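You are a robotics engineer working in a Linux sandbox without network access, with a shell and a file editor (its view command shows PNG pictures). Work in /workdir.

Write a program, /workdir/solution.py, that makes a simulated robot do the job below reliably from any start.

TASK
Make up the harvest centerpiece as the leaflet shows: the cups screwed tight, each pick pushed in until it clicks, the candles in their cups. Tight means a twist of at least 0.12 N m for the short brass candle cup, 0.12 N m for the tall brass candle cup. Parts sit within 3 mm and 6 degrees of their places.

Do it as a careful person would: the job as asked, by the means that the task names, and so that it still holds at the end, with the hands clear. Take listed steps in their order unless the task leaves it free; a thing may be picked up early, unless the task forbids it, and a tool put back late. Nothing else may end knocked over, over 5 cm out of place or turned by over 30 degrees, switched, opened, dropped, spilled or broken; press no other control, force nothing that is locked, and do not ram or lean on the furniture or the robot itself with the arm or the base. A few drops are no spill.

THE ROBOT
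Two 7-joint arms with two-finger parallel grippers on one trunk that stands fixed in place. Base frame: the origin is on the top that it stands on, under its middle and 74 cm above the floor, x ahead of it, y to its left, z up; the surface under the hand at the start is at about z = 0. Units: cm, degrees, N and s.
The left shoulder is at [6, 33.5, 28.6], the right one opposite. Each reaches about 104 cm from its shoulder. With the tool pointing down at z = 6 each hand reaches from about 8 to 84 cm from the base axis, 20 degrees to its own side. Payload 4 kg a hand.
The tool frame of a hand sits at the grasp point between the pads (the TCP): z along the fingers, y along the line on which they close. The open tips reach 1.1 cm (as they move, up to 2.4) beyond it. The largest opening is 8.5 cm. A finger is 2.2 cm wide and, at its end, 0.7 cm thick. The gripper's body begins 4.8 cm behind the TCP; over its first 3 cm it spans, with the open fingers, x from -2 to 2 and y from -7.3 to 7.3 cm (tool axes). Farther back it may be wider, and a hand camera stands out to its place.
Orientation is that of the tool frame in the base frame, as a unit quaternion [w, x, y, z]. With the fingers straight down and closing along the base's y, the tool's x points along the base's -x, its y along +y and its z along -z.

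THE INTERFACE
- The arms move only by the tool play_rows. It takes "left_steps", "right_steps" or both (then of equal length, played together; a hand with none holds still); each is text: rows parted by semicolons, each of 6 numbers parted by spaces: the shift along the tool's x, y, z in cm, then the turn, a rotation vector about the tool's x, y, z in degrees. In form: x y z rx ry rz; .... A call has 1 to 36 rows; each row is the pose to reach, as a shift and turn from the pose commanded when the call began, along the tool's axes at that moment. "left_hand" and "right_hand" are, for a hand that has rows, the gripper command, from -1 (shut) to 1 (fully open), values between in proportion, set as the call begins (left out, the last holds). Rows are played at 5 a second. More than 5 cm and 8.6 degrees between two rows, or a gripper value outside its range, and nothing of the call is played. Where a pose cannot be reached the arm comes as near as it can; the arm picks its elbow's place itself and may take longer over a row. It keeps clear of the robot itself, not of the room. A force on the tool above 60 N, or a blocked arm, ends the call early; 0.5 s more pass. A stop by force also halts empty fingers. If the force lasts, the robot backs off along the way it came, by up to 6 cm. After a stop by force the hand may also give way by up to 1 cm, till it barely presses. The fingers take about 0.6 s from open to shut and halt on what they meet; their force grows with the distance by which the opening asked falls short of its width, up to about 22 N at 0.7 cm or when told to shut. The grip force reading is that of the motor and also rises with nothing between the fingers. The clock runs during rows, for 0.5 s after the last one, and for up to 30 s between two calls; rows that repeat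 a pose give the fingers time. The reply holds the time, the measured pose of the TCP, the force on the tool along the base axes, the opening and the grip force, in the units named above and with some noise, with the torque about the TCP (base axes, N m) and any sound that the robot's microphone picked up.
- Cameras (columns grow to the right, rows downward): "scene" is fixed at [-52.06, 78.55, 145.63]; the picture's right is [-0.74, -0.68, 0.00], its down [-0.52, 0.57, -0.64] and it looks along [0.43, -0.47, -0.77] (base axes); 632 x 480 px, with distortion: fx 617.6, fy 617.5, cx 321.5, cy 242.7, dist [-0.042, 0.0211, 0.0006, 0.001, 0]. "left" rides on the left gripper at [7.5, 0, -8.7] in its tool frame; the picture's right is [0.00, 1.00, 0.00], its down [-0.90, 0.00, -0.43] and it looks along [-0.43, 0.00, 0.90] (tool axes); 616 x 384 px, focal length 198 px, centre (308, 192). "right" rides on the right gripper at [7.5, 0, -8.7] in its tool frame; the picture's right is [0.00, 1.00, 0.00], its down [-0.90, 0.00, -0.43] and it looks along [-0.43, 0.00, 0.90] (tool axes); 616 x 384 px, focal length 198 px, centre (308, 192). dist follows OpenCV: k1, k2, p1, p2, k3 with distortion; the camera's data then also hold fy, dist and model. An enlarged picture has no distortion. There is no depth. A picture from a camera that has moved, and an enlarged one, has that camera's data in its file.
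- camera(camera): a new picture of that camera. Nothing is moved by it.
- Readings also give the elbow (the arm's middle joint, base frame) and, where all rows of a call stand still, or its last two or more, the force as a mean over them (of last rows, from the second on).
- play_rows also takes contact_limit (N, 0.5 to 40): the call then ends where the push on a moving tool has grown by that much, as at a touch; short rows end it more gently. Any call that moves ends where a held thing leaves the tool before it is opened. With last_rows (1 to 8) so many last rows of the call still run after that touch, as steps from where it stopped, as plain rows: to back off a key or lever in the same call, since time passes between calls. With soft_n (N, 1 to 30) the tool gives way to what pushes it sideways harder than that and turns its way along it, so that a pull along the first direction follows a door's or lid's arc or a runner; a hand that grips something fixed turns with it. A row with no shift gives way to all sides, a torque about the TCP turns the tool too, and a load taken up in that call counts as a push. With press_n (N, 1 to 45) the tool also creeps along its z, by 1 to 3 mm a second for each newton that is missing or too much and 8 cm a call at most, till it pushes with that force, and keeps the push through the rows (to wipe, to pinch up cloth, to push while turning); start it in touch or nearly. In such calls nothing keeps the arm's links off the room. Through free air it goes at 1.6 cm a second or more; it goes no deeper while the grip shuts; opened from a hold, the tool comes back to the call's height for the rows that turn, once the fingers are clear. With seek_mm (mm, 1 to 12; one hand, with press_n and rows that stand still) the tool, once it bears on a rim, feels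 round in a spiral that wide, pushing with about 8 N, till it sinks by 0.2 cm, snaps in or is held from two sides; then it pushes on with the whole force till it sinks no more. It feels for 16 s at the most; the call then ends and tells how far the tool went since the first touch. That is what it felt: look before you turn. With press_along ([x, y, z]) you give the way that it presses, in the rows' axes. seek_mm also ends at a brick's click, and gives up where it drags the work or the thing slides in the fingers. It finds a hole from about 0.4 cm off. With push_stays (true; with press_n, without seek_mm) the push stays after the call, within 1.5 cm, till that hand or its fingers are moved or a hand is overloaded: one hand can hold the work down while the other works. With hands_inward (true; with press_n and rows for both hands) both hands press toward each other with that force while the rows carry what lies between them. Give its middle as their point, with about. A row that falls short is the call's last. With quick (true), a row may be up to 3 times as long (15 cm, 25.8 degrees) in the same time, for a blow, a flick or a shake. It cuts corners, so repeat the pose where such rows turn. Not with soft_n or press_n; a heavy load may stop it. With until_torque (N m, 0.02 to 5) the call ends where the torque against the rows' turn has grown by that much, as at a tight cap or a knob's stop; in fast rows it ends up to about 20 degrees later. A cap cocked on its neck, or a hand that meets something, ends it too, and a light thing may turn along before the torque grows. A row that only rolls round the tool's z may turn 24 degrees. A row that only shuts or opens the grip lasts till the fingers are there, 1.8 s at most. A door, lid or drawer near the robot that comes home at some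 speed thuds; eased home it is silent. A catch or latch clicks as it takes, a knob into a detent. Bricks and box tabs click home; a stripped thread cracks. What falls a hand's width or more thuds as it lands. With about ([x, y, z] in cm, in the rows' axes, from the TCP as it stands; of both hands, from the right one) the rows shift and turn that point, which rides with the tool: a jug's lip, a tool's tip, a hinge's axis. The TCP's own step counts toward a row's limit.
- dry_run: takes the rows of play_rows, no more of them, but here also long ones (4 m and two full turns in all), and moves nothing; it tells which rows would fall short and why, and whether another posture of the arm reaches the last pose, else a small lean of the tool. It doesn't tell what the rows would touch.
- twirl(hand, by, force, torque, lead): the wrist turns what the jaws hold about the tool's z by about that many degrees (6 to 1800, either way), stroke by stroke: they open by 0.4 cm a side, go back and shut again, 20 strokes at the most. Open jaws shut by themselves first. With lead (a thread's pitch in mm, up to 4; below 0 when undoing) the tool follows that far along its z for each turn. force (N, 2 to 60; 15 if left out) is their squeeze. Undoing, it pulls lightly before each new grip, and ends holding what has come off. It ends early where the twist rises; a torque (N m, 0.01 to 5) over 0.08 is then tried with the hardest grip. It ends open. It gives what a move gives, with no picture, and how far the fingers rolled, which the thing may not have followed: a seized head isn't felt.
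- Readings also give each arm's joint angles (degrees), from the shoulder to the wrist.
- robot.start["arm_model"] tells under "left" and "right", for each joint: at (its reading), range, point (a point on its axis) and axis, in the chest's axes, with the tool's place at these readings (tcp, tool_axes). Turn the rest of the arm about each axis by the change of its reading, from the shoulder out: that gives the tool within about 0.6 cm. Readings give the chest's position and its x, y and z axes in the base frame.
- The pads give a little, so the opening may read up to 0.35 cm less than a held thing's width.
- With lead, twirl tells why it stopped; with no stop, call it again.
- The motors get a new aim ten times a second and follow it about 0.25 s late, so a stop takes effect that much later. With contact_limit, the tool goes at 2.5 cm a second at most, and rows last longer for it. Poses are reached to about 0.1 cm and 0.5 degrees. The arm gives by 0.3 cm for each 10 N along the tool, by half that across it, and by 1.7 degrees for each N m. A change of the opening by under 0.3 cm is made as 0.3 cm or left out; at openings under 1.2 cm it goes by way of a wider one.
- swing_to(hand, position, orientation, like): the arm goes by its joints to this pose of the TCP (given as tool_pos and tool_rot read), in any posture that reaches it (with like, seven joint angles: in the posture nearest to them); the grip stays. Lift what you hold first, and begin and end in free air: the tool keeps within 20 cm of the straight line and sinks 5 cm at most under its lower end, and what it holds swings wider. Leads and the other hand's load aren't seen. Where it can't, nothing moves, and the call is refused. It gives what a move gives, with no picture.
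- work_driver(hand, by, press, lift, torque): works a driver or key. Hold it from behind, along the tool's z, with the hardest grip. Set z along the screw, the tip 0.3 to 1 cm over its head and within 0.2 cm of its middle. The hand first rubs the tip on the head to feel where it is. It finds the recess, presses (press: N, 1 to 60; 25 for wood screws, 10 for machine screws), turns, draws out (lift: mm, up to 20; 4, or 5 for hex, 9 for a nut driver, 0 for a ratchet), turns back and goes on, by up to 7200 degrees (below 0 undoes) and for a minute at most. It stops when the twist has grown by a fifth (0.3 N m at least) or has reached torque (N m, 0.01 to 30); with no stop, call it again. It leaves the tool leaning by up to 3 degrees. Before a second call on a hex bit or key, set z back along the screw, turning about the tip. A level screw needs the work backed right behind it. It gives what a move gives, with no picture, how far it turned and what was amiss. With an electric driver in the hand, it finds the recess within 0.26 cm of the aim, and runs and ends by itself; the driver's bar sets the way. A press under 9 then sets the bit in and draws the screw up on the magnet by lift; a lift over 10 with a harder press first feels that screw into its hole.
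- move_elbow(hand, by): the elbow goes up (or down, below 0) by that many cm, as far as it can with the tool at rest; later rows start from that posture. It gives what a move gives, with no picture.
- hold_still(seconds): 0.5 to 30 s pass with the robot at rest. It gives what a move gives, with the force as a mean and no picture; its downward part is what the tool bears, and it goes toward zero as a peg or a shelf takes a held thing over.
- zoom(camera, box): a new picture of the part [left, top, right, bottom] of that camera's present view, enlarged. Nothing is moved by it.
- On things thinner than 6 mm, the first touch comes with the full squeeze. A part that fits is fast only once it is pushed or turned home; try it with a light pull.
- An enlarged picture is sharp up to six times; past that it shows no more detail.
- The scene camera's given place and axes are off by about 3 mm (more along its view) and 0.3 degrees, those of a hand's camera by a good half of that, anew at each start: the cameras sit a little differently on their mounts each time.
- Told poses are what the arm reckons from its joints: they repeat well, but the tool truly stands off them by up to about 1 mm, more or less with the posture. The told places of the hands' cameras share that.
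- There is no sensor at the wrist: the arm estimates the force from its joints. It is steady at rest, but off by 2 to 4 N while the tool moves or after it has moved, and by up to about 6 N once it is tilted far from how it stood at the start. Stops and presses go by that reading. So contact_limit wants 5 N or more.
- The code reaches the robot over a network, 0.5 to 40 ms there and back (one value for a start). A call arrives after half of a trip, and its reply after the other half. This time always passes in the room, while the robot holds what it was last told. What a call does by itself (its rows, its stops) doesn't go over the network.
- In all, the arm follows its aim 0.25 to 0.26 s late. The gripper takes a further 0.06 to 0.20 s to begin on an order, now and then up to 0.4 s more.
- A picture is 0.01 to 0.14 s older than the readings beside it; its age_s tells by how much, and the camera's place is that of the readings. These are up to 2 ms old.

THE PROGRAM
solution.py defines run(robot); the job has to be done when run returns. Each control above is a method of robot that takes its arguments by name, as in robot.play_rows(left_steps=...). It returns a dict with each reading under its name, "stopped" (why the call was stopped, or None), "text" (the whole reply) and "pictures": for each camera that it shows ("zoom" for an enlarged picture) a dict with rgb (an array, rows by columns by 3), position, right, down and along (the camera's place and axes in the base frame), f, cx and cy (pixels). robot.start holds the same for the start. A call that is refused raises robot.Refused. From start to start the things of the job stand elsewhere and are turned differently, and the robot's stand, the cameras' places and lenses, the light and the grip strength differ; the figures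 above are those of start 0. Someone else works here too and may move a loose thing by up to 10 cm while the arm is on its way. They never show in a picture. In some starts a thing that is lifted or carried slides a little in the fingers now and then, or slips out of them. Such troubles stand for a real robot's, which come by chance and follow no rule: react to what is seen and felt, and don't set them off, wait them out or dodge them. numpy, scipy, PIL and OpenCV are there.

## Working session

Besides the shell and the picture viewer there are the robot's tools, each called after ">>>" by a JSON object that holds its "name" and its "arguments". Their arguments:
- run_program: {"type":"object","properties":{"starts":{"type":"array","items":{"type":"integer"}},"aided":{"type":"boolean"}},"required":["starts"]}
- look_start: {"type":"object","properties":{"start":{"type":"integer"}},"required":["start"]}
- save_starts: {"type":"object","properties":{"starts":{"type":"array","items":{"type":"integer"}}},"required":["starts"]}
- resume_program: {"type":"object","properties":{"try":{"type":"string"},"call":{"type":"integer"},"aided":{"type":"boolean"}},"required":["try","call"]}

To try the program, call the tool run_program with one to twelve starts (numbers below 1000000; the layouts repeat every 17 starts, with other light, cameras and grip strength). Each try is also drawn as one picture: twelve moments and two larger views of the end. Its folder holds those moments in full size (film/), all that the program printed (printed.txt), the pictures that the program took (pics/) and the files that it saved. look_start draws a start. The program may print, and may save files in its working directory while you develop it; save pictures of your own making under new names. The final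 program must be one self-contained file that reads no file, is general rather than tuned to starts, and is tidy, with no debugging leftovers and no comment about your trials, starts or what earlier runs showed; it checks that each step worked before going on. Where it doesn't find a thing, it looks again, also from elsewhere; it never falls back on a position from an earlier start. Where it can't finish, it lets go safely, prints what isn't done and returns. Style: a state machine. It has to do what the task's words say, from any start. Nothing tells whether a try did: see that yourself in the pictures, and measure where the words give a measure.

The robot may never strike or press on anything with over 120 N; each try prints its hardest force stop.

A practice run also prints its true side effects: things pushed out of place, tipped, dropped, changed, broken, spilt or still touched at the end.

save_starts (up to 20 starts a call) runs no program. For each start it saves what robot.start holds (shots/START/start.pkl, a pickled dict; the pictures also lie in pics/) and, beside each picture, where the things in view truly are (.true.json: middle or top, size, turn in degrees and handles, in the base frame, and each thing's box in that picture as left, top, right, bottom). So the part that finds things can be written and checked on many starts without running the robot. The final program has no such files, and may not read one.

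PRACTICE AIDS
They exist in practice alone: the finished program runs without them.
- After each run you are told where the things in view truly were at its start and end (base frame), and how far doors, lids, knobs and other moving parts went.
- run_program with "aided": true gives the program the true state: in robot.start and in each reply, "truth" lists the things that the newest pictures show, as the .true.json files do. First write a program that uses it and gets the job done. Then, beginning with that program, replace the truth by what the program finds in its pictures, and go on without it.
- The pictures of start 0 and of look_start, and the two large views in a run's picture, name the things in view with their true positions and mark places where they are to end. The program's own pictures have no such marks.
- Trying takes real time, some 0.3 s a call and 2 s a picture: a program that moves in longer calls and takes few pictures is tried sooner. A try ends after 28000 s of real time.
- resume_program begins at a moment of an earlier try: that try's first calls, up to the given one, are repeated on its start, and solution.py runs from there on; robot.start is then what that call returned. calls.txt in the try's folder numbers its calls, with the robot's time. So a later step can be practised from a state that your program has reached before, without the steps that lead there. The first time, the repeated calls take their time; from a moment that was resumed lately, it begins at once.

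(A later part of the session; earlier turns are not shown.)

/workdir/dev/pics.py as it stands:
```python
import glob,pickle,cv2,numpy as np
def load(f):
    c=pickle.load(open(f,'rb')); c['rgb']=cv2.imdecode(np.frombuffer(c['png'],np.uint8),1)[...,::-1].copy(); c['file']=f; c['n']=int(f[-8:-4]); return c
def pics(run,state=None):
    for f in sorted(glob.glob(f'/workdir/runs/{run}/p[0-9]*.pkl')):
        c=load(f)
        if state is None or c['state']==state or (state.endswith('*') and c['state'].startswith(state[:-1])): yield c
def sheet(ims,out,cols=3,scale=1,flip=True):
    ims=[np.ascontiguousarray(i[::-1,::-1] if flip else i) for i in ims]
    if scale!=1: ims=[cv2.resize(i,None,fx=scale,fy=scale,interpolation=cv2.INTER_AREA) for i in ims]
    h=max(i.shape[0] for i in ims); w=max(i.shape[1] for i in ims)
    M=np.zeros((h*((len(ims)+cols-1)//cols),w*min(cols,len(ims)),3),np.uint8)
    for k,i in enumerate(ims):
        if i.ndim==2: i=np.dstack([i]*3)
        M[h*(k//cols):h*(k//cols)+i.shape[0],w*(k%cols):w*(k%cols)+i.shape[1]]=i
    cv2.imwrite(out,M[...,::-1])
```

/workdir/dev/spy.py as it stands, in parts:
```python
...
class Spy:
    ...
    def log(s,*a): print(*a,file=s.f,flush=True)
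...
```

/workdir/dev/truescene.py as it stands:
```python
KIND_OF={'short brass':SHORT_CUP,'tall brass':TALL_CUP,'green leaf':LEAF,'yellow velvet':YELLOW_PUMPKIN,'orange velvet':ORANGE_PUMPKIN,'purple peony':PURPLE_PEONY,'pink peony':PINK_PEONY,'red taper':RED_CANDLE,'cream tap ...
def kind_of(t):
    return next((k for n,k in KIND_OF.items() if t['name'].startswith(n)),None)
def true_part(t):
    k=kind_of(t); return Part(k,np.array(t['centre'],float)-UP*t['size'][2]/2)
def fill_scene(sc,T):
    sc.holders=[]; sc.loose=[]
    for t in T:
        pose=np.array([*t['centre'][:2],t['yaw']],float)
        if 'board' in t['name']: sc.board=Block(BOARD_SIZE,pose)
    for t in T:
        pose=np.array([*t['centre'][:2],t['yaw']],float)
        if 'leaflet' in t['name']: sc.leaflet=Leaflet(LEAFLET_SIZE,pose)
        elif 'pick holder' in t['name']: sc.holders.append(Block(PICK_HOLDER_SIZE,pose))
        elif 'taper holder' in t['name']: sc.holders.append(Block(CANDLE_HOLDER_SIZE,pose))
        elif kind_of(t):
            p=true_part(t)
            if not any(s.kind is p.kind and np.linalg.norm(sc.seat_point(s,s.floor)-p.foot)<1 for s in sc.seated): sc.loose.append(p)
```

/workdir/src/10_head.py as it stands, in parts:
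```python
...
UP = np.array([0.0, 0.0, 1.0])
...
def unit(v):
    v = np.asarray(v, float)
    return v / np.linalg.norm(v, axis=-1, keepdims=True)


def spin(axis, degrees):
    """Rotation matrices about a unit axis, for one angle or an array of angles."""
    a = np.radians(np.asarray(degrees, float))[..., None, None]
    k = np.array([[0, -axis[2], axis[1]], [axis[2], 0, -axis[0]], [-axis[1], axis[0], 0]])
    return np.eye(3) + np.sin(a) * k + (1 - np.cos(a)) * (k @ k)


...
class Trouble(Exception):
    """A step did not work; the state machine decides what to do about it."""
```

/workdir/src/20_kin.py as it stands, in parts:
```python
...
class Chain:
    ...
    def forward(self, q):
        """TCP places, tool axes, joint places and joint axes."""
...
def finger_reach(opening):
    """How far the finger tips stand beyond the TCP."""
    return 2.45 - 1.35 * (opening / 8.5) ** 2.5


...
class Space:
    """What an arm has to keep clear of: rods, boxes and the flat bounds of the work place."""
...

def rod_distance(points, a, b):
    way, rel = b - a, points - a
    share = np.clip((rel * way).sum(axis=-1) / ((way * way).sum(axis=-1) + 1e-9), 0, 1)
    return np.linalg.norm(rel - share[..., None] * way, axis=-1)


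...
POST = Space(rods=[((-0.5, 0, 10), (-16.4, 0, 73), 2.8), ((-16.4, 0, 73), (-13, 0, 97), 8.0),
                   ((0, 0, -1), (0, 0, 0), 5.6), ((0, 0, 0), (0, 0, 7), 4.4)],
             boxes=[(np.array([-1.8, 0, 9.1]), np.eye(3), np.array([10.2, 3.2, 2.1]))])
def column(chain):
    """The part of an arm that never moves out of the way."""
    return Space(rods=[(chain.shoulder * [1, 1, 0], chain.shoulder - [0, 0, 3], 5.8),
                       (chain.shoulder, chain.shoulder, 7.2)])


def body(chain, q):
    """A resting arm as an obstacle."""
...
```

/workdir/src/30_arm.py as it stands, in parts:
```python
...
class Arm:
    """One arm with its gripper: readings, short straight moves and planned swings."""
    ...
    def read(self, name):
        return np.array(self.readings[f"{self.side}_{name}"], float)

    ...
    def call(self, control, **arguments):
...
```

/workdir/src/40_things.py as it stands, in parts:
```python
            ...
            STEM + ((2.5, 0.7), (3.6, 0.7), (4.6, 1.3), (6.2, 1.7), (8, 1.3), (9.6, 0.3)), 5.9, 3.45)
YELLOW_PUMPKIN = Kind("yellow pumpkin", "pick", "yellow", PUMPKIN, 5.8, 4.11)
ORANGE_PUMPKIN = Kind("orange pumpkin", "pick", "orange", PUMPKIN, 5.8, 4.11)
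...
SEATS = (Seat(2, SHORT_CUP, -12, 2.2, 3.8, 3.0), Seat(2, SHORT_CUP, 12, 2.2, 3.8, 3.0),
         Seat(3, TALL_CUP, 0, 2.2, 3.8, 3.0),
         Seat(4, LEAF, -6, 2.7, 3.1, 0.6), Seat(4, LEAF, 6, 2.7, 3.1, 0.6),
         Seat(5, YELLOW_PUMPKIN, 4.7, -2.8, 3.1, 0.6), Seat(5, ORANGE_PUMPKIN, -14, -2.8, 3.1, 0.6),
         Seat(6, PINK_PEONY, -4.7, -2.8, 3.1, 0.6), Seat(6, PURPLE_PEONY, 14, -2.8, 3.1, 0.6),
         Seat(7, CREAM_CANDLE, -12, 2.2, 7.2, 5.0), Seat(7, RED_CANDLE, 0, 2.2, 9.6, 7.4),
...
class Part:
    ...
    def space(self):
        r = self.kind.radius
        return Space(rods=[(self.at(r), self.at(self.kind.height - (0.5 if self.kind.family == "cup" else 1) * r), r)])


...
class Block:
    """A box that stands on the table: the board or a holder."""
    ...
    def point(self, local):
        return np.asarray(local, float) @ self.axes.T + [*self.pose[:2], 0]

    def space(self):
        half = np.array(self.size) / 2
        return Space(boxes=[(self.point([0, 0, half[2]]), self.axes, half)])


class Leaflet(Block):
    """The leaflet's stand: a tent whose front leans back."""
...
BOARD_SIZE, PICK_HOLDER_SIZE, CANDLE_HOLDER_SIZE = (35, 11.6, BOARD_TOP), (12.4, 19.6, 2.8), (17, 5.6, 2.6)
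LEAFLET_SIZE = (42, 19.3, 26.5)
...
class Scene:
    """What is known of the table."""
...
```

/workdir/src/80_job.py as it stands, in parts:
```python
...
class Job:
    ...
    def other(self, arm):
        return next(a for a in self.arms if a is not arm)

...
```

View /workdir/dev/a.png

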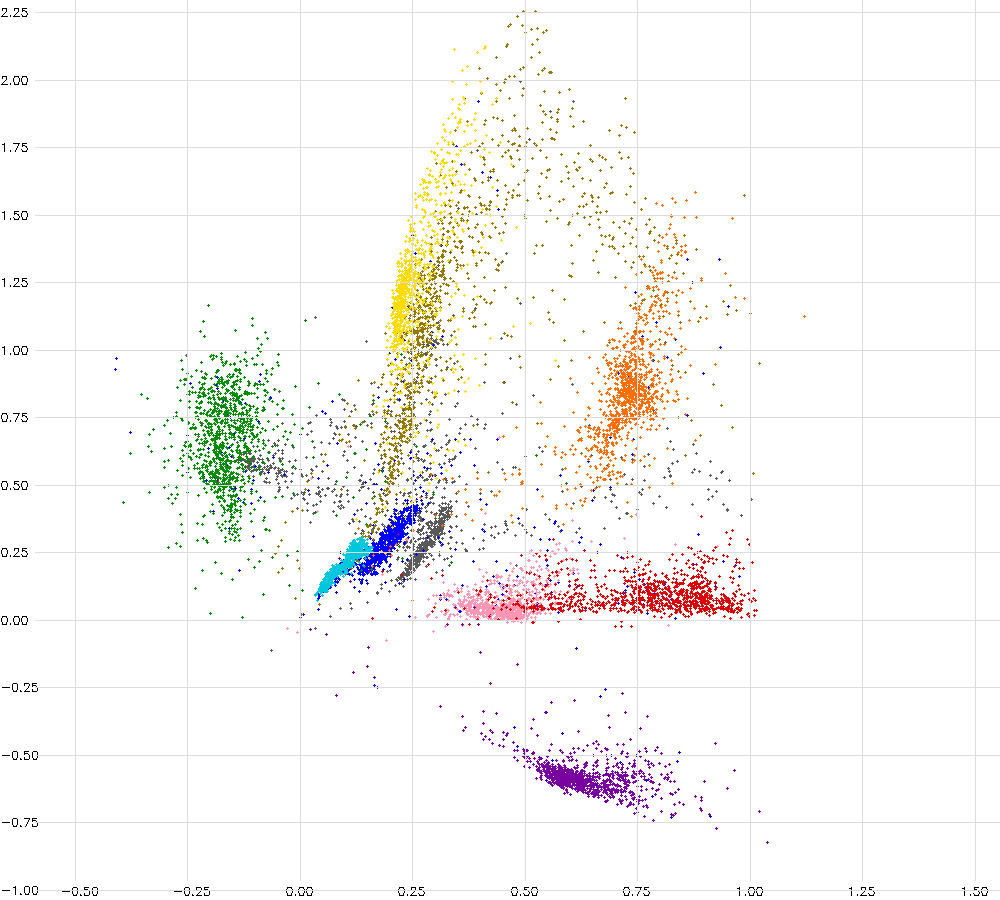

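```bash
cd /workdir; cat > src/50_view.py <<'EOF'


# ---------------------------------------------------------------- pictures

# Each colour is a line of (log red/green, log green/blue), counted from the table's grey, and a spread round it.
COLOURS = {"grey": ([(-0.03, -0.06), (0.015, 0.03)], 0.03), "cream": ([(0.06, 0.13), (0.13, 0.28)], 0.025),
           "wood": ([(0.15, 0.19), (0.27, 0.43)], 0.03), "brown": ([(0.24, 0.17), (0.34, 0.42)], 0.035),
           "gold": ([(0.19, 0.55), (0.26, 1.2), (0.42, 2.1), (0.66, 1.6)], 0.075),
           "orange": ([(0.64, 0.55), (0.8, 1.15)], 0.08), "pink": ([(0.36, 0.03), (0.6, 0.08)], 0.06),
           "red": ([(0.55, 0.05), (0.98, 0.12)], 0.07), "purple": ([(0.35, -0.35), (0.75, -0.65)], 0.1),
           "green": ([(-0.1, 0.3), (-0.17, 1.0)], 0.075)}
CHROMA_STEPS = np.arange(-1.28, 2.56, 0.01)


def colour_tables():
    """For each colour, how surely each chroma belongs to it."""
    grid = np.stack(np.meshgrid(CHROMA_STEPS, CHROMA_STEPS, indexing="ij"), axis=-1)
    likeness = {}
    for name, (line, spread) in COLOURS.items():
        line = np.array(line)
        gap = np.min([rod_distance(grid, a, b) for a, b in zip(line, line[1:])], axis=0)
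        likeness[name] = (1 + (gap / spread) ** 2 / 6) ** -4
    total = sum(likeness.values()) + 1e-3
    return {name: np.minimum(like / total * (1.6 if name in ("pink", "red") else 1), 1).astype(np.float32)
            for name, like in likeness.items()}


COLOUR_TABLES = colour_tables()


def blur(image, sigma):
    return cv2.GaussianBlur(np.asarray(image, np.float32), (0, 0), sigma)


def lookup(image, pixels):
    """The image's values at any array of pixel places."""
    flat = pixels.reshape(-1, 2).astype(np.float32)
    padded = np.zeros((-(-len(flat) // 256) * 256, 2), np.float32)
    padded[:len(flat)] = flat
    values = cv2.remap(image, padded.reshape(-1, 256, 2), None, cv2.INTER_LINEAR, borderMode=cv2.BORDER_REPLICATE)
    return values.reshape(len(padded), -1)[:len(flat)].reshape(pixels.shape[:-1] + image.shape[2:])


def plane(xs, ys, z=0.0):
    """A level grid of points, indexed by x and then y."""
    x, y = np.meshgrid(xs, ys, indexing="ij")
    return np.stack([x, y, np.full_like(x, z, dtype=float)], axis=-1)


class Eye:
    """A hand camera, with what has been learnt of its mounting and its colour cast."""
    PLACE = np.array([7.5, 0, -8.7])
    AXES = np.column_stack([[0, 1, 0], unit([-0.903, 0, -0.43]), unit([-0.43, 0, 0.903])])

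    def __init__(self, arm, other):
        self.arm, self.other = arm, other
        self.error = np.zeros(6)    # shift and turn in its own axes
        self.calibrated, self.grey = False, None
        picture = arm.robot.start["pictures"][arm.side]
        self.f, self.size = picture["f"], np.array(picture["rgb"].shape[1::-1])

    def look(self, point=None, enlarge=1.0):
        """A picture of the whole view, or an enlarged one round a point."""
        if point is None:
            return View(self.arm.call("camera", camera=self.arm.side)["pictures"][self.arm.side], self)
        ray = ((point - self.arm.place) @ self.arm.axes - self.PLACE) @ self.AXES
        half = self.size / 2 / enlarge
        middle = np.clip(self.size / 2 + self.f * ray[:2] / ray[2], half, self.size - half)
        box = np.r_[middle - half, middle + half].tolist()
        return View(self.arm.call("zoom", camera=self.arm.side, box=box)["pictures"]["zoom"], self)

    def blockers(self):
        """The parts of the robot that can be in the way of its view."""
        arm = self.arm
        tip, half = finger_reach(arm.opening), arm.opening / 2
        boxes = [((0, 0, -10), (3.6, 4.5, 3.4))]
        for s in (-1, 1):
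            boxes += [((0, s * (half + 0.7), tip - 1.9), (1.15, 0.7, 1.95)),
                      ((0, s * (half * 0.4 + 4.9), tip - 6.7), (2, 3.9 - half * 0.35, 3.3))]
        joints = arm.chain.forward(arm.joints)[2][0]
        return POST + body(self.other.chain, self.other.joints) + column(arm.chain) + Space(
            rods=[(joints[1], joints[3], 5.5)],
            boxes=[(arm.place + arm.axes @ centre, arm.axes, np.array(size)) for centre, size in boxes])


class View:
    """One picture and the geometry that goes with it."""

    def __init__(self, picture, eye):
        self.eye, self.blockers = eye, eye.blockers()
        self.rgb = np.asarray(picture["rgb"], np.float32)
        self.f, self.centre = picture["f"], np.array([picture["cx"], picture["cy"]]) - 0.5
        self.told_place = np.array(picture["position"], float)
        self.told_axes = np.column_stack([picture["right"], picture["down"], picture["along"]])
        logs = np.log(blur(self.rgb, 0.9) + 4)
        self.chroma = logs[..., :2] - logs[..., 1:]
        self.shade = np.log(self.rgb.mean(axis=2) + 8)

    @property
    def place(self):
        return self.told_place + self.told_axes @ self.eye.error[:3]

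    @property
    def axes(self):
        return self.told_axes @ Rotation.from_rotvec(self.eye.error[3:], degrees=True).as_matrix()

    def project(self, points):
        rel = (points - self.place) @ self.axes
        return self.centre + self.f * rel[..., :2] / np.maximum(rel[..., 2:], 0.01)

    def scale(self, point):
        """Pixels to a centimetre at that point."""
        return self.f / np.linalg.norm(point - self.place, axis=-1)

    def sees(self, points, more=Space()):
        """Which points lie in the picture with nothing in front of them."""
        pixels = self.project(points)
        seen = ((pixels > 1) & (pixels < np.array(self.rgb.shape[1::-1]) - 2)).all(axis=-1)
        seen[seen] = ~(self.blockers + more).crossed(self.place, points[seen])
        return seen

    def share(self, *colours):
        """For each pixel, how surely it has one of the colours."""
        index = np.clip(np.rint((self.chroma - self.eye.grey - CHROMA_STEPS[0]) * 100), 0, len(CHROMA_STEPS) - 1)
        return sum(COLOUR_TABLES[name] for name in colours)[tuple(np.moveaxis(index.astype(int), -1, 0))]

    def sample(self, image, points):
        return lookup(image, self.project(points))


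def blend(views, images, points, more=Space()):
    """The mean of what the views show at the points, and how many of them see each."""
    seen = np.array([view.sees(points, more) for view in views])
    values = np.array([view.sample(image, points) for view, image in zip(views, images)])
    count = seen.sum(axis=0)
    return (values * seen).sum(axis=0) / np.maximum(count, 1), count


def best_of(score, middle, spread, rounds=6, count=200):
    """The parameters with the highest score, sought by sampling ever closer round the best."""
    dice, best = np.random.default_rng(0), np.array(middle, float)
    shape = np.diag(np.asarray(spread, float))
    for _ in range(rounds):
        tries = best + dice.normal(size=(count, len(shape))) @ shape
        tries[0] = best
        scores = score(tries)
        elite = tries[np.argsort(-scores)[:count // 10]]
        best = elite[0]
        shape = np.vstack([(elite - elite.mean(axis=0)) / np.sqrt(len(elite)), 0.25 * shape])
        shape = np.linalg.qr(shape, mode="r")
    return best, scores.max()
EOF
cat > src/52_fixtures.py <<'EOF'


# ---------------------------------------------------------------- finding the leaflet, the board and the holders

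TABLE_XS, TABLE_YS = np.arange(-8, 56, 0.5), np.arange(-58, 72, 0.5)
EYELETS = np.array([(seat.u, seat.v, seat.mouth) for seat in SEATS if seat.kind.family == "pick"])


def find_leaflet(views):
    """The leaning plane on which the views agree best about a printed pattern."""
    prints = [np.clip(blur(view.shade, 1.5) - blur(view.shade, 5), -0.15, 0.15) for view in views]
    across, up = np.arange(-60, 61.0), np.arange(1, 30.0)
    best = (0, None)
    for turn in np.arange(-126, -53, 3.0):
        axes = spin(UP, turn)
        face = plane(across, up) @ (axes @ spin([1, 0, 0], 60)).T
        for x in np.arange(24, 60, 1.0):
            points = face + [x, 0, 0]
            values = np.array([view.sample(image, points) for view, image in zip(views, prints)])
            agreement = (values.sum(axis=0) ** 2 - (values ** 2).sum(axis=0)).sum(axis=1)
            sums = ndimage.uniform_filter1d(agreement, 41, mode="constant")
            k = np.argmax(sums)
            if sums[k] > best[0]:
                centre = axes @ [across[k], LEAFLET_SIZE[1] / 2, 0] + [x, 0, 0]
                best = sums[k], np.array([*centre[:2], turn])
    return None if best[1] is None else Leaflet(LEAFLET_SIZE, best[1])


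def find_block(inside, around, size):
    """The rectangle of that size with most of one table map inside it and of another round it, and its score."""
    best = (-np.inf, None)
    offsets = plane(*[np.arange(-21, 21.1, 0.5)] * 2)
    for turn in np.arange(-180, 0, 2.0):
        beyond = (np.abs(offsets @ spin(UP, turn))[..., :2] - np.array(size[:2]) / 2).max(axis=-1)
        core, ring = np.clip(0.5 - beyond * 2, 0, 1), 1.0 * ((beyond > 0.4) & (beyond < 2))
        score = sum(cv2.filter2D(np.float32(image), -1, mask / mask.sum(), borderType=cv2.BORDER_CONSTANT)
                    for image, mask in ((inside, core), (around, ring))) - 1
        i, j = np.unravel_index(np.argmax(score), score.shape)
        if score[i, j] > best[0]:
            best = score[i, j], Block(size, np.array([TABLE_XS[i], TABLE_YS[j], turn]))
    return best[1], best[0]


def hole_likeness(view, pixels_per_cm):
    """High where a small dark spot lies in a brighter ring."""
    return blur(view.shade, 0.55 * pixels_per_cm) - blur(view.shade, 0.17 * pixels_per_cm)


def turn_board(views, board):
    """Settle the rough board on its eyelets, which also tell its front from its back."""
    xs = np.arange(-21, 21, 0.15)
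    grid = board.point(plane(xs, xs[70:-70], EYELETS[0, 2]))
    likeness = blend(views, [hole_likeness(view, view.scale(board.point([0, 0, 3]))) for view in views], grid)[0]
    likeness = np.float32(np.minimum(likeness, 0.3))
    shifts = plane(np.arange(-2.5, 2.5, 0.12), np.arange(-1.5, 1.5, 0.12)).reshape(-1, 1, 3)
    best = (-np.inf, None)
    for turn in np.add.outer([0, 180], np.arange(-4, 4.1, 0.5)).ravel():
        local = (shifts + EYELETS @ spin(UP, turn).T)[..., :2]
        scores = lookup(likeness, (local - [xs[0], xs[70]])[..., ::-1] / 0.15).mean(axis=1)
        k = np.argmax(scores)
        if scores[k] > best[0]:
            best = scores[k], np.array([*board.point(shifts[k, 0])[:2], board.pose[2] + turn])
    return Block(BOARD_SIZE, best[1])


def eyelet_pixels(view, board):
    """The eyelets that the view shows, with the pixel at the middle of each hole."""
    found = []
    offsets = plane(*[np.arange(-1.2, 1.21, 0.04)] * 2)
    for local in EYELETS[view.sees(board.point(EYELETS))]:
        points = board.point(local + offsets)
        patch = view.sample(view.shade, points)
        likeness = (blur(patch, 12) - blur(patch, 4)) * (np.linalg.norm(offsets, axis=-1) < 0.75)
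        peak = np.unravel_index(np.argmax(likeness), patch.shape)
        middle = offsets[peak]
        for _ in range(3):
            radius = np.linalg.norm(offsets - middle, axis=-1)
            dark, ring = patch[radius < 0.15].mean(), np.percentile(patch[(radius > 0.45) & (radius < 0.6)], 20)
            weight = np.clip((ring - patch) / max(ring - dark, 0.05) * 2.5 - 0.75, 0, 1) * (radius < 0.52)
            middle = np.tensordot(weight, offsets, 2) / max(weight.sum(), 1e-6)
        if ring - dark > 0.3:
            found.append((local, view.project(board.point(local + middle))))
    return found


def calibrate_eye(eye, views, board):
    """Fit the camera's mounting and the board's pose to the eyelets seen with the hand rolled different ways."""
    sightings = [(view, local, pixel) for view in views for local, pixel in eyelet_pixels(view, board)]
    if len(sightings) < 10:
        raise Trouble("the board's eyelets are not seen")

    def misses(values):
        board.pose, eye.error = values[:3], values[3:]
        pixels = np.array([view.project(board.point(local)) - pixel for view, local, pixel in sightings])
        return np.r_[pixels.ravel() / 0.3, eye.error / 0.2]

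    fit = least_squares(misses, np.r_[board.pose, np.zeros(6)], loss="soft_l1", f_scale=1.5, diff_step=1e-5)
    if np.median(np.abs(misses(fit.x)[:-6])) > 2:
        eye.error = np.zeros(6)
        raise Trouble("the eyelets do not fit the board")
    eye.calibrated = True
EOF
python3 - <<'EOF'
p='/workdir/src/20_kin.py'; s=open(p).read()
s=s.replace('''

def rod_distance(''','''
    def crossed(self, origin, points):
        """Which of the straight lines from the origin to the points pass through a rod or a box."""
        ways = points - origin
        hit = np.zeros(len(points), bool)
        for a, b, radius in self.rods:
            for centre in np.linspace(a, b, int(np.linalg.norm(np.subtract(b, a)) / radius * 1.5) + 2):
                hit |= rod_distance(centre, origin, points) < radius
        for centre, axes, half in self.boxes:
            start, local = (origin - centre) @ axes, ways @ axes + 1e-9
            low, high = (-half - start) / local, (half - start) / local
            enter, leave = np.minimum(low, high).max(axis=1), np.maximum(low, high).min(axis=1)
            hit |= (enter < leave) & (enter < 1) & (leave > 0)
        return hit


def rod_distance(''',1)
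open(p,'w').write(s)
p='/workdir/src/40_things.py'; s=open(p).read()
s=s.replace('"brass"','"gold"').replace('"pick", "yellow"','"pick", "gold"')
open(p,'w').write(s)
EOF
cat > dev/vis.py <<'EOF'
"""Offline harness: views from saved pictures."""
import sys,glob,time; sys.path.insert(0,'/workdir/dev')
for f in sorted(glob.glob('/workdir/src/[1-7]*.py'))+['/workdir/dev/truescene.py']: exec(compile(open(f).read(),f,'exec'))
from pics import *
class Run:
    def __init__(s,name):
        s.name=name; s.P=[c for c in pics(name) if c['side']!='scene']; c=s.P[0]
        s.start=dict(c['readings'],pictures={k:dict(f=198.2,rgb=c['rgb']) for k in('left','right')}); s.rd=dict(s.start)
        s.arms=[Arm(s,k,s.rd) for k in('left','right')]; s.eyes={a.side:Eye(a,b) for a,b in zip(s.arms,s.arms[::-1])}
    def view(s,c):
        s.rd.update(c['readings']); v=View(c,s.eyes[c['side']]); v.c=c; v.tool=(v.eye.arm.place,v.eye.arm.axes); return v
    def views(s,state,side=None): return [s.view(c) for c in s.P if c['state']==state and side in(None,c['side'])]
    def scene(s,c):
        sc=Scene(); fill_scene(sc,c['all']); return sc
    def balance(s):
        for side,e in s.eyes.items():
            g=plane(np.arange(0,45,1.5),np.arange(-40,60,1.5))
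            e.grey=np.median(np.concatenate([v.sample(v.chroma,g)[v.sees(g)] for v in s.views('survey',side)[:4]]),axis=0)
    def calibrate(s):
        s.balance()
        for side,e in s.eyes.items():
            V=s.views('survey.calibrate',side)[:3]; b=s.scene(V[0].c).board; b=turn_board(V,b); calibrate_eye(e,V,b); e.board=b
def runs(pat='0[1-9][0-9]_*'): return [r.split('/')[-1] for r in sorted(glob.glob('/workdir/runs/'+pat)) if len(glob.glob(r+'/p[0-9]*.pkl'))>10]
def u8(v): return np.clip(v.rgb,0,255).astype(np.uint8).copy()
def dots(im,px,col=(0,255,255),r=0):
    for p in np.reshape(px,(-1,2)):
        if abs(p).max()<3000: cv2.circle(im,(int(round(p[0])),int(round(p[1]))),r,col,-1)
    return im
def rays(v,px): return unit(np.concatenate([(px-v.centre)/v.f,np.ones(px.shape[:-1]+(1,))],-1))@v.axes.T
EOF
cat > /tmp/t1.py <<'EOF'
exec(open('/workdir/dev/vis.py').read())
ims=[]
for name in runs():
    R=Run(name); R.balance(); V=R.views('survey')[:8]; sc=R.scene(R.views('survey.calibrate')[0].c); t0=time.time()
    full=[v for v in V if v.f<250]
    L=find_leaflet(full); t1=time.time()
    print(name,'leaflet',L.pose.round(1),sc.leaflet.pose,'%.1fs'%(t1-t0))
    g=plane(TABLE_XS,TABLE_YS,2.8)
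    grey,cnt=blend(V,[v.share('grey') for v in V],g,sc.leaflet.space()); wood,_=blend(V,[v.share('wood') for v in V],g,sc.leaflet.space())
    col=(1-grey)*(cnt>0); grey[cnt==0]=.5
    b,s=find_block(col-wood*.7,grey,BOARD_SIZE); print('  board',b.pose,round(s,2),sc.board.pose)
    for h in sc.holders:
        b2,s=find_block((wood+col)/2,grey,h.size); print('  holder',b2.pose,round(s,2),h.pose)
    print('  %.1fs'%(time.time()-t1))
    ims.append(np.uint8(np.dstack([col,wood,cnt/8]).clip(0,1)*255))
    for side,e in R.eyes.items():
        C=R.views('survey.calibrate',side)[:3]; bb=turn_board(C,b); p=bb.pose.copy(); calibrate_eye(e,C,bb)
        res=[v.project(bb.point(l))-px for v in C for l,px in eyelet_pixels(v,bb)]
        print('  ',side,p.round(2),bb.pose.round(2),e.error.round(2),len(res),np.abs(res).mean().round(2))
sheet([cv2.resize(i,None,fx=2,fy=2) for i in ims],'/workdir/dev/a.png',2)
ims=[]
for c in [R.P[0],R.P[3]]+[c for c in R.P if c['state']=='grasp'][1::3]:
    v=R.view(c); px=plane(np.arange(0,616,4.),np.arange(0,384,4.))[...,:2]; s=v.sees(v.place+rays(v,px)*(60 if c['state']=='survey' else 14))
    ims.append(dots(u8(v),px[~s],(255,0,255)))
sheet(ims[:6],'/workdir/dev/b.png',3)
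EOF
python3 /tmp/t1.py
```

```text
015_start1 leaflet [ 49.7  16.  -75. ] [ 50.   13.9 -77. ] 0.9s
  board [  24.   19. -106.] 0.89 [  23.7   19.1 -105. ]
  holder [ 25.5  51.  -88. ] 0.61 [ 25.4  51.5 -88. ]
  holder [  25.5  -10.5 -116. ] 0.66 [  25.5  -10.4 -116. ]
  4.5s
   left [  23.74   19.18 -105.5 ] [  23.7    19.14 -105.25] [-0.18  0.07 -0.03 -0.13  0.02  0.02] 17 0.18
   right [  23.67   18.95 -106.  ] [  23.65   19.03 -105.5 ] [-0.01  0.1  -0.   -0.06  0.    0.  ] 17 0.07
015_start10 leaflet [ 82.1 -15.4 -54. ] [ 51.7  -5.5 -87. ] 0.8s
  board [ 16.5  -0.5 -86. ] 0.86 [ 16.5  -0.7 -86. ]
  holder [  32.5  -22.5 -120. ] 0.75 [  32.7  -22.9 -120. ]
  holder [ 26.   31.5 -68. ] 0.58 [ 25.9  31.5 -67. ]
  5.3s
   left [ 16.45  -0.64 -85.5 ] [ 16.45  -0.68 -85.52] [ 0.06  0.08 -0.22  0.11 -0.02 -0.03] 18 0.12
   right [ 16.56  -0.52 -85.  ] [ 16.48  -0.59 -85.52] [ 0.05  0.12 -0.17 -0.06  0.12  0.05] 18 0.09
015_start13 leaflet [  85.8   31.3 -117. ] [ 48.4  22.3 -73. ] 0.5s
  board [ 21.5  22.  -96. ] 0.84 [ 21.6  22.2 -95. ]
  holder [ 17.  52. -96.] 0.6 [ 17.4  52.  -97. ]
  holder [ 25.   -6.5 -78. ] 0.64 [ 25.   -6.5 -77. ]
  4.1s
   left [ 21.6   22.33 -95.5 ] [ 21.69  22.22 -95.59] [-0.04 -0.19  0.17  0.02  0.07  0.04] 18 0.08
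   right [ 21.58  22.21 -95.5 ] [ 21.58  22.2  -95.4 ] [-0.07  0.13 -0.01 -0.09 -0.02  0.  ] 17 0.1
015_start5 leaflet [  82.3   33.9 -111. ] [ 53.4  17.2 -90. ] 0.8s
  board [ 18.5  23.  -92. ] 0.87 [ 18.6  23.2 -93. ]
  holder [ 27.5 -14.5 -90. ] 0.7 [ 27.2 -14.5 -88. ]
  holder [ 28.  52. -94.] 0.6 [ 28.   52.4 -94. ]
  5.0s
   left [ 18.57  23.22 -92.5 ] [ 18.55  23.21 -92.52] [ 0.03  0.01 -0.19  0.06 -0.02 -0.02] 17 0.08
   right [ 18.57  23.34 -93.  ] [ 18.59  23.33 -92.43] [-0.05  0.03 -0.02 -0.05 -0.12 -0.04] 18 0.15
```

```bash
cd /workdir && ls -la src dev runs && wc -l src/*.py
```

```text
dev:
total 9144
drwxr-xr-x 2 agent agent    4096 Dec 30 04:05 .
drwxr-xr-x 8 agent agent    4096 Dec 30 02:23 ..
-rw-r--r-- 1 agent agent  299124 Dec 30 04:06 a.png
-rw-r--r-- 1 agent agent 1684416 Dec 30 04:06 b.png
-rwxr-xr-x 1 agent agent     349 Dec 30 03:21 build.sh
-rw-r--r-- 1 agent agent     833 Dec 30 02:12 e1.py
-rw-r--r-- 1 agent agent    1183 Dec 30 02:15 e2.py
-rw-r--r-- 1 agent agent    1397 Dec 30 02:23 e3.py
-rw-r--r-- 1 agent agent    1280 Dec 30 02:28 e4.py
-rw-r--r-- 1 agent agent    1104 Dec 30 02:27 e5.py
-rw-r--r-- 1 agent agent    2952 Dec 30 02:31 e6.py
-rw-r--r-- 1 agent agent     903 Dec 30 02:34 e7.py
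-rw-r--r-- 1 agent agent    1672 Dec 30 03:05 e8.py
-rw-r--r-- 1 agent agent    1166 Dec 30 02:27 expl.py
-rw-r--r-- 1 agent agent    3964 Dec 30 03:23 fake.py
-rw-r--r-- 1 agent agent    1951 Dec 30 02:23 kin.py
-rw-r--r-- 1 agent agent     688 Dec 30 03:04 layouts.py
-rw-r--r-- 1 agent agent     934 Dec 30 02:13 leaf.py
-rwxr-xr-x 1 agent agent     457 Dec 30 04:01 lg.sh
-rw-r--r-- 1 agent agent    6576 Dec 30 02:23 lib0.py
-rw-r--r-- 1 agent agent 2628942 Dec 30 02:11 m0.png
-rw-r--r-- 1 agent agent 2058798 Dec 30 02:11 m12.png
-rw-r--r-- 1 agent agent 2562103 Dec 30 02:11 m6.png
-rw-r--r-- 1 agent agent     585 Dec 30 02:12 mont.py
-rw-r--r-- 1 agent agent    1441 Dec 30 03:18 offline.py
-rw-r--r-- 1 agent agent     982 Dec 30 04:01 pics.py
-rw-r--r-- 1 agent agent    1986 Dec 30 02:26 reach.py
-rw-r--r-- 1 agent agent    3715 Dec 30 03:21 spy.py
-rw-r--r-- 1 agent agent    1135 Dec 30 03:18 truescene.py
-rw-r--r-- 1 agent agent    2757 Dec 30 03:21 truesight.py
-rw-r--r-- 1 agent agent     825 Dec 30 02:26 truthworld.py
-rw-r--r-- 1 agent agent    1760 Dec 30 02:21 u.py
-rw-r--r-- 1 agent agent    1878 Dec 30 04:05 vis.py

runs:
total 100
drwxr-xr-x 25 agent agent 4096 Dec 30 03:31 .
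drwxr-xr-x  8 agent agent 4096 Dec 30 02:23 ..
drwxr-xr-x  4 agent agent 4096 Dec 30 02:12 002_start0
drwxr-xr-x  3 agent agent 4096 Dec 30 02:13 003_start1
drwxr-xr-x  4 agent agent 4096 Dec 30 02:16 004_start0
drwxr-xr-x  4 agent agent 4096 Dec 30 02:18 005_start0
drwxr-xr-x  4 agent agent 4096 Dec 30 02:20 006_start0
drwxr-xr-x  4 agent agent 4096 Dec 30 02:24 007_start0
drwxr-xr-x  4 agent agent 4096 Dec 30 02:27 008_start0
drwxr-xr-x  4 agent agent 4096 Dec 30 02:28 009_start0
drwxr-xr-x  4 agent agent 4096 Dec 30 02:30 010_start0
drwxr-xr-x  4 agent agent 4096 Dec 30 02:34 011_start0
drwxr-xr-x  4 agent agent 4096 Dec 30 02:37 012_start0
drwxr-xr-x  4 agent agent 4096 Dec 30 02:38 012_start17
drwxr-xr-x  4 agent agent 4096 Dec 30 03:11 013_start0
drwxr-xr-x  4 agent agent 4096 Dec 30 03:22 014_start1
drwxr-xr-x  4 agent agent 4096 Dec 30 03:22 014_start10
drwxr-xr-x  4 agent agent 4096 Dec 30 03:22 014_start11
drwxr-xr-x  4 agent agent 4096 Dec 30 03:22 014_start13
drwxr-xr-x  4 agent agent 4096 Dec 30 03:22 014_start2
drwxr-xr-x  4 agent agent 4096 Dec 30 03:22 014_start5
drwxr-xr-x  4 agent agent 4096 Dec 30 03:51 015_start1
drwxr-xr-x  4 agent agent 4096 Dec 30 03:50 015_start10
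drwxr-xr-x  4 agent agent 4096 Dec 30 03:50 015_start13
drwxr-xr-x  4 agent agent 4096 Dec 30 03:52 015_start5

src:
total 76
drwxr-xr-x 2 agent agent  4096 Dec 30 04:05 .
drwxr-xr-x 8 agent agent  4096 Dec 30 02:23 ..
-rw-r--r-- 1 agent agent  1361 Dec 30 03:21 10_head.py
-rw-r--r-- 1 agent agent  8630 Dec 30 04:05 20_kin.py
-rw-r--r-- 1 agent agent  7441 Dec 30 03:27 30_arm.py
-rw-r--r-- 1 agent agent  5900 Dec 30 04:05 40_things.py
-rw-r--r-- 1 agent agent  7119 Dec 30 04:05 50_view.py
-rw-r--r-- 1 agent agent  5241 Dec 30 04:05 52_fixtures.py
-rw-r--r-- 1 agent agent  8142 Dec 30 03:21 60_plan.py
-rw-r--r-- 1 agent agent 10490 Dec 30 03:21 80_job.py
   42 src/10_head.py
  163 src/20_kin.py
  151 src/30_arm.py
  145 src/40_things.py
  151 src/50_view.py
  101 src/52_fixtures.py
  176 src/60_plan.py
  268 src/80_job.py
 1197 total
```

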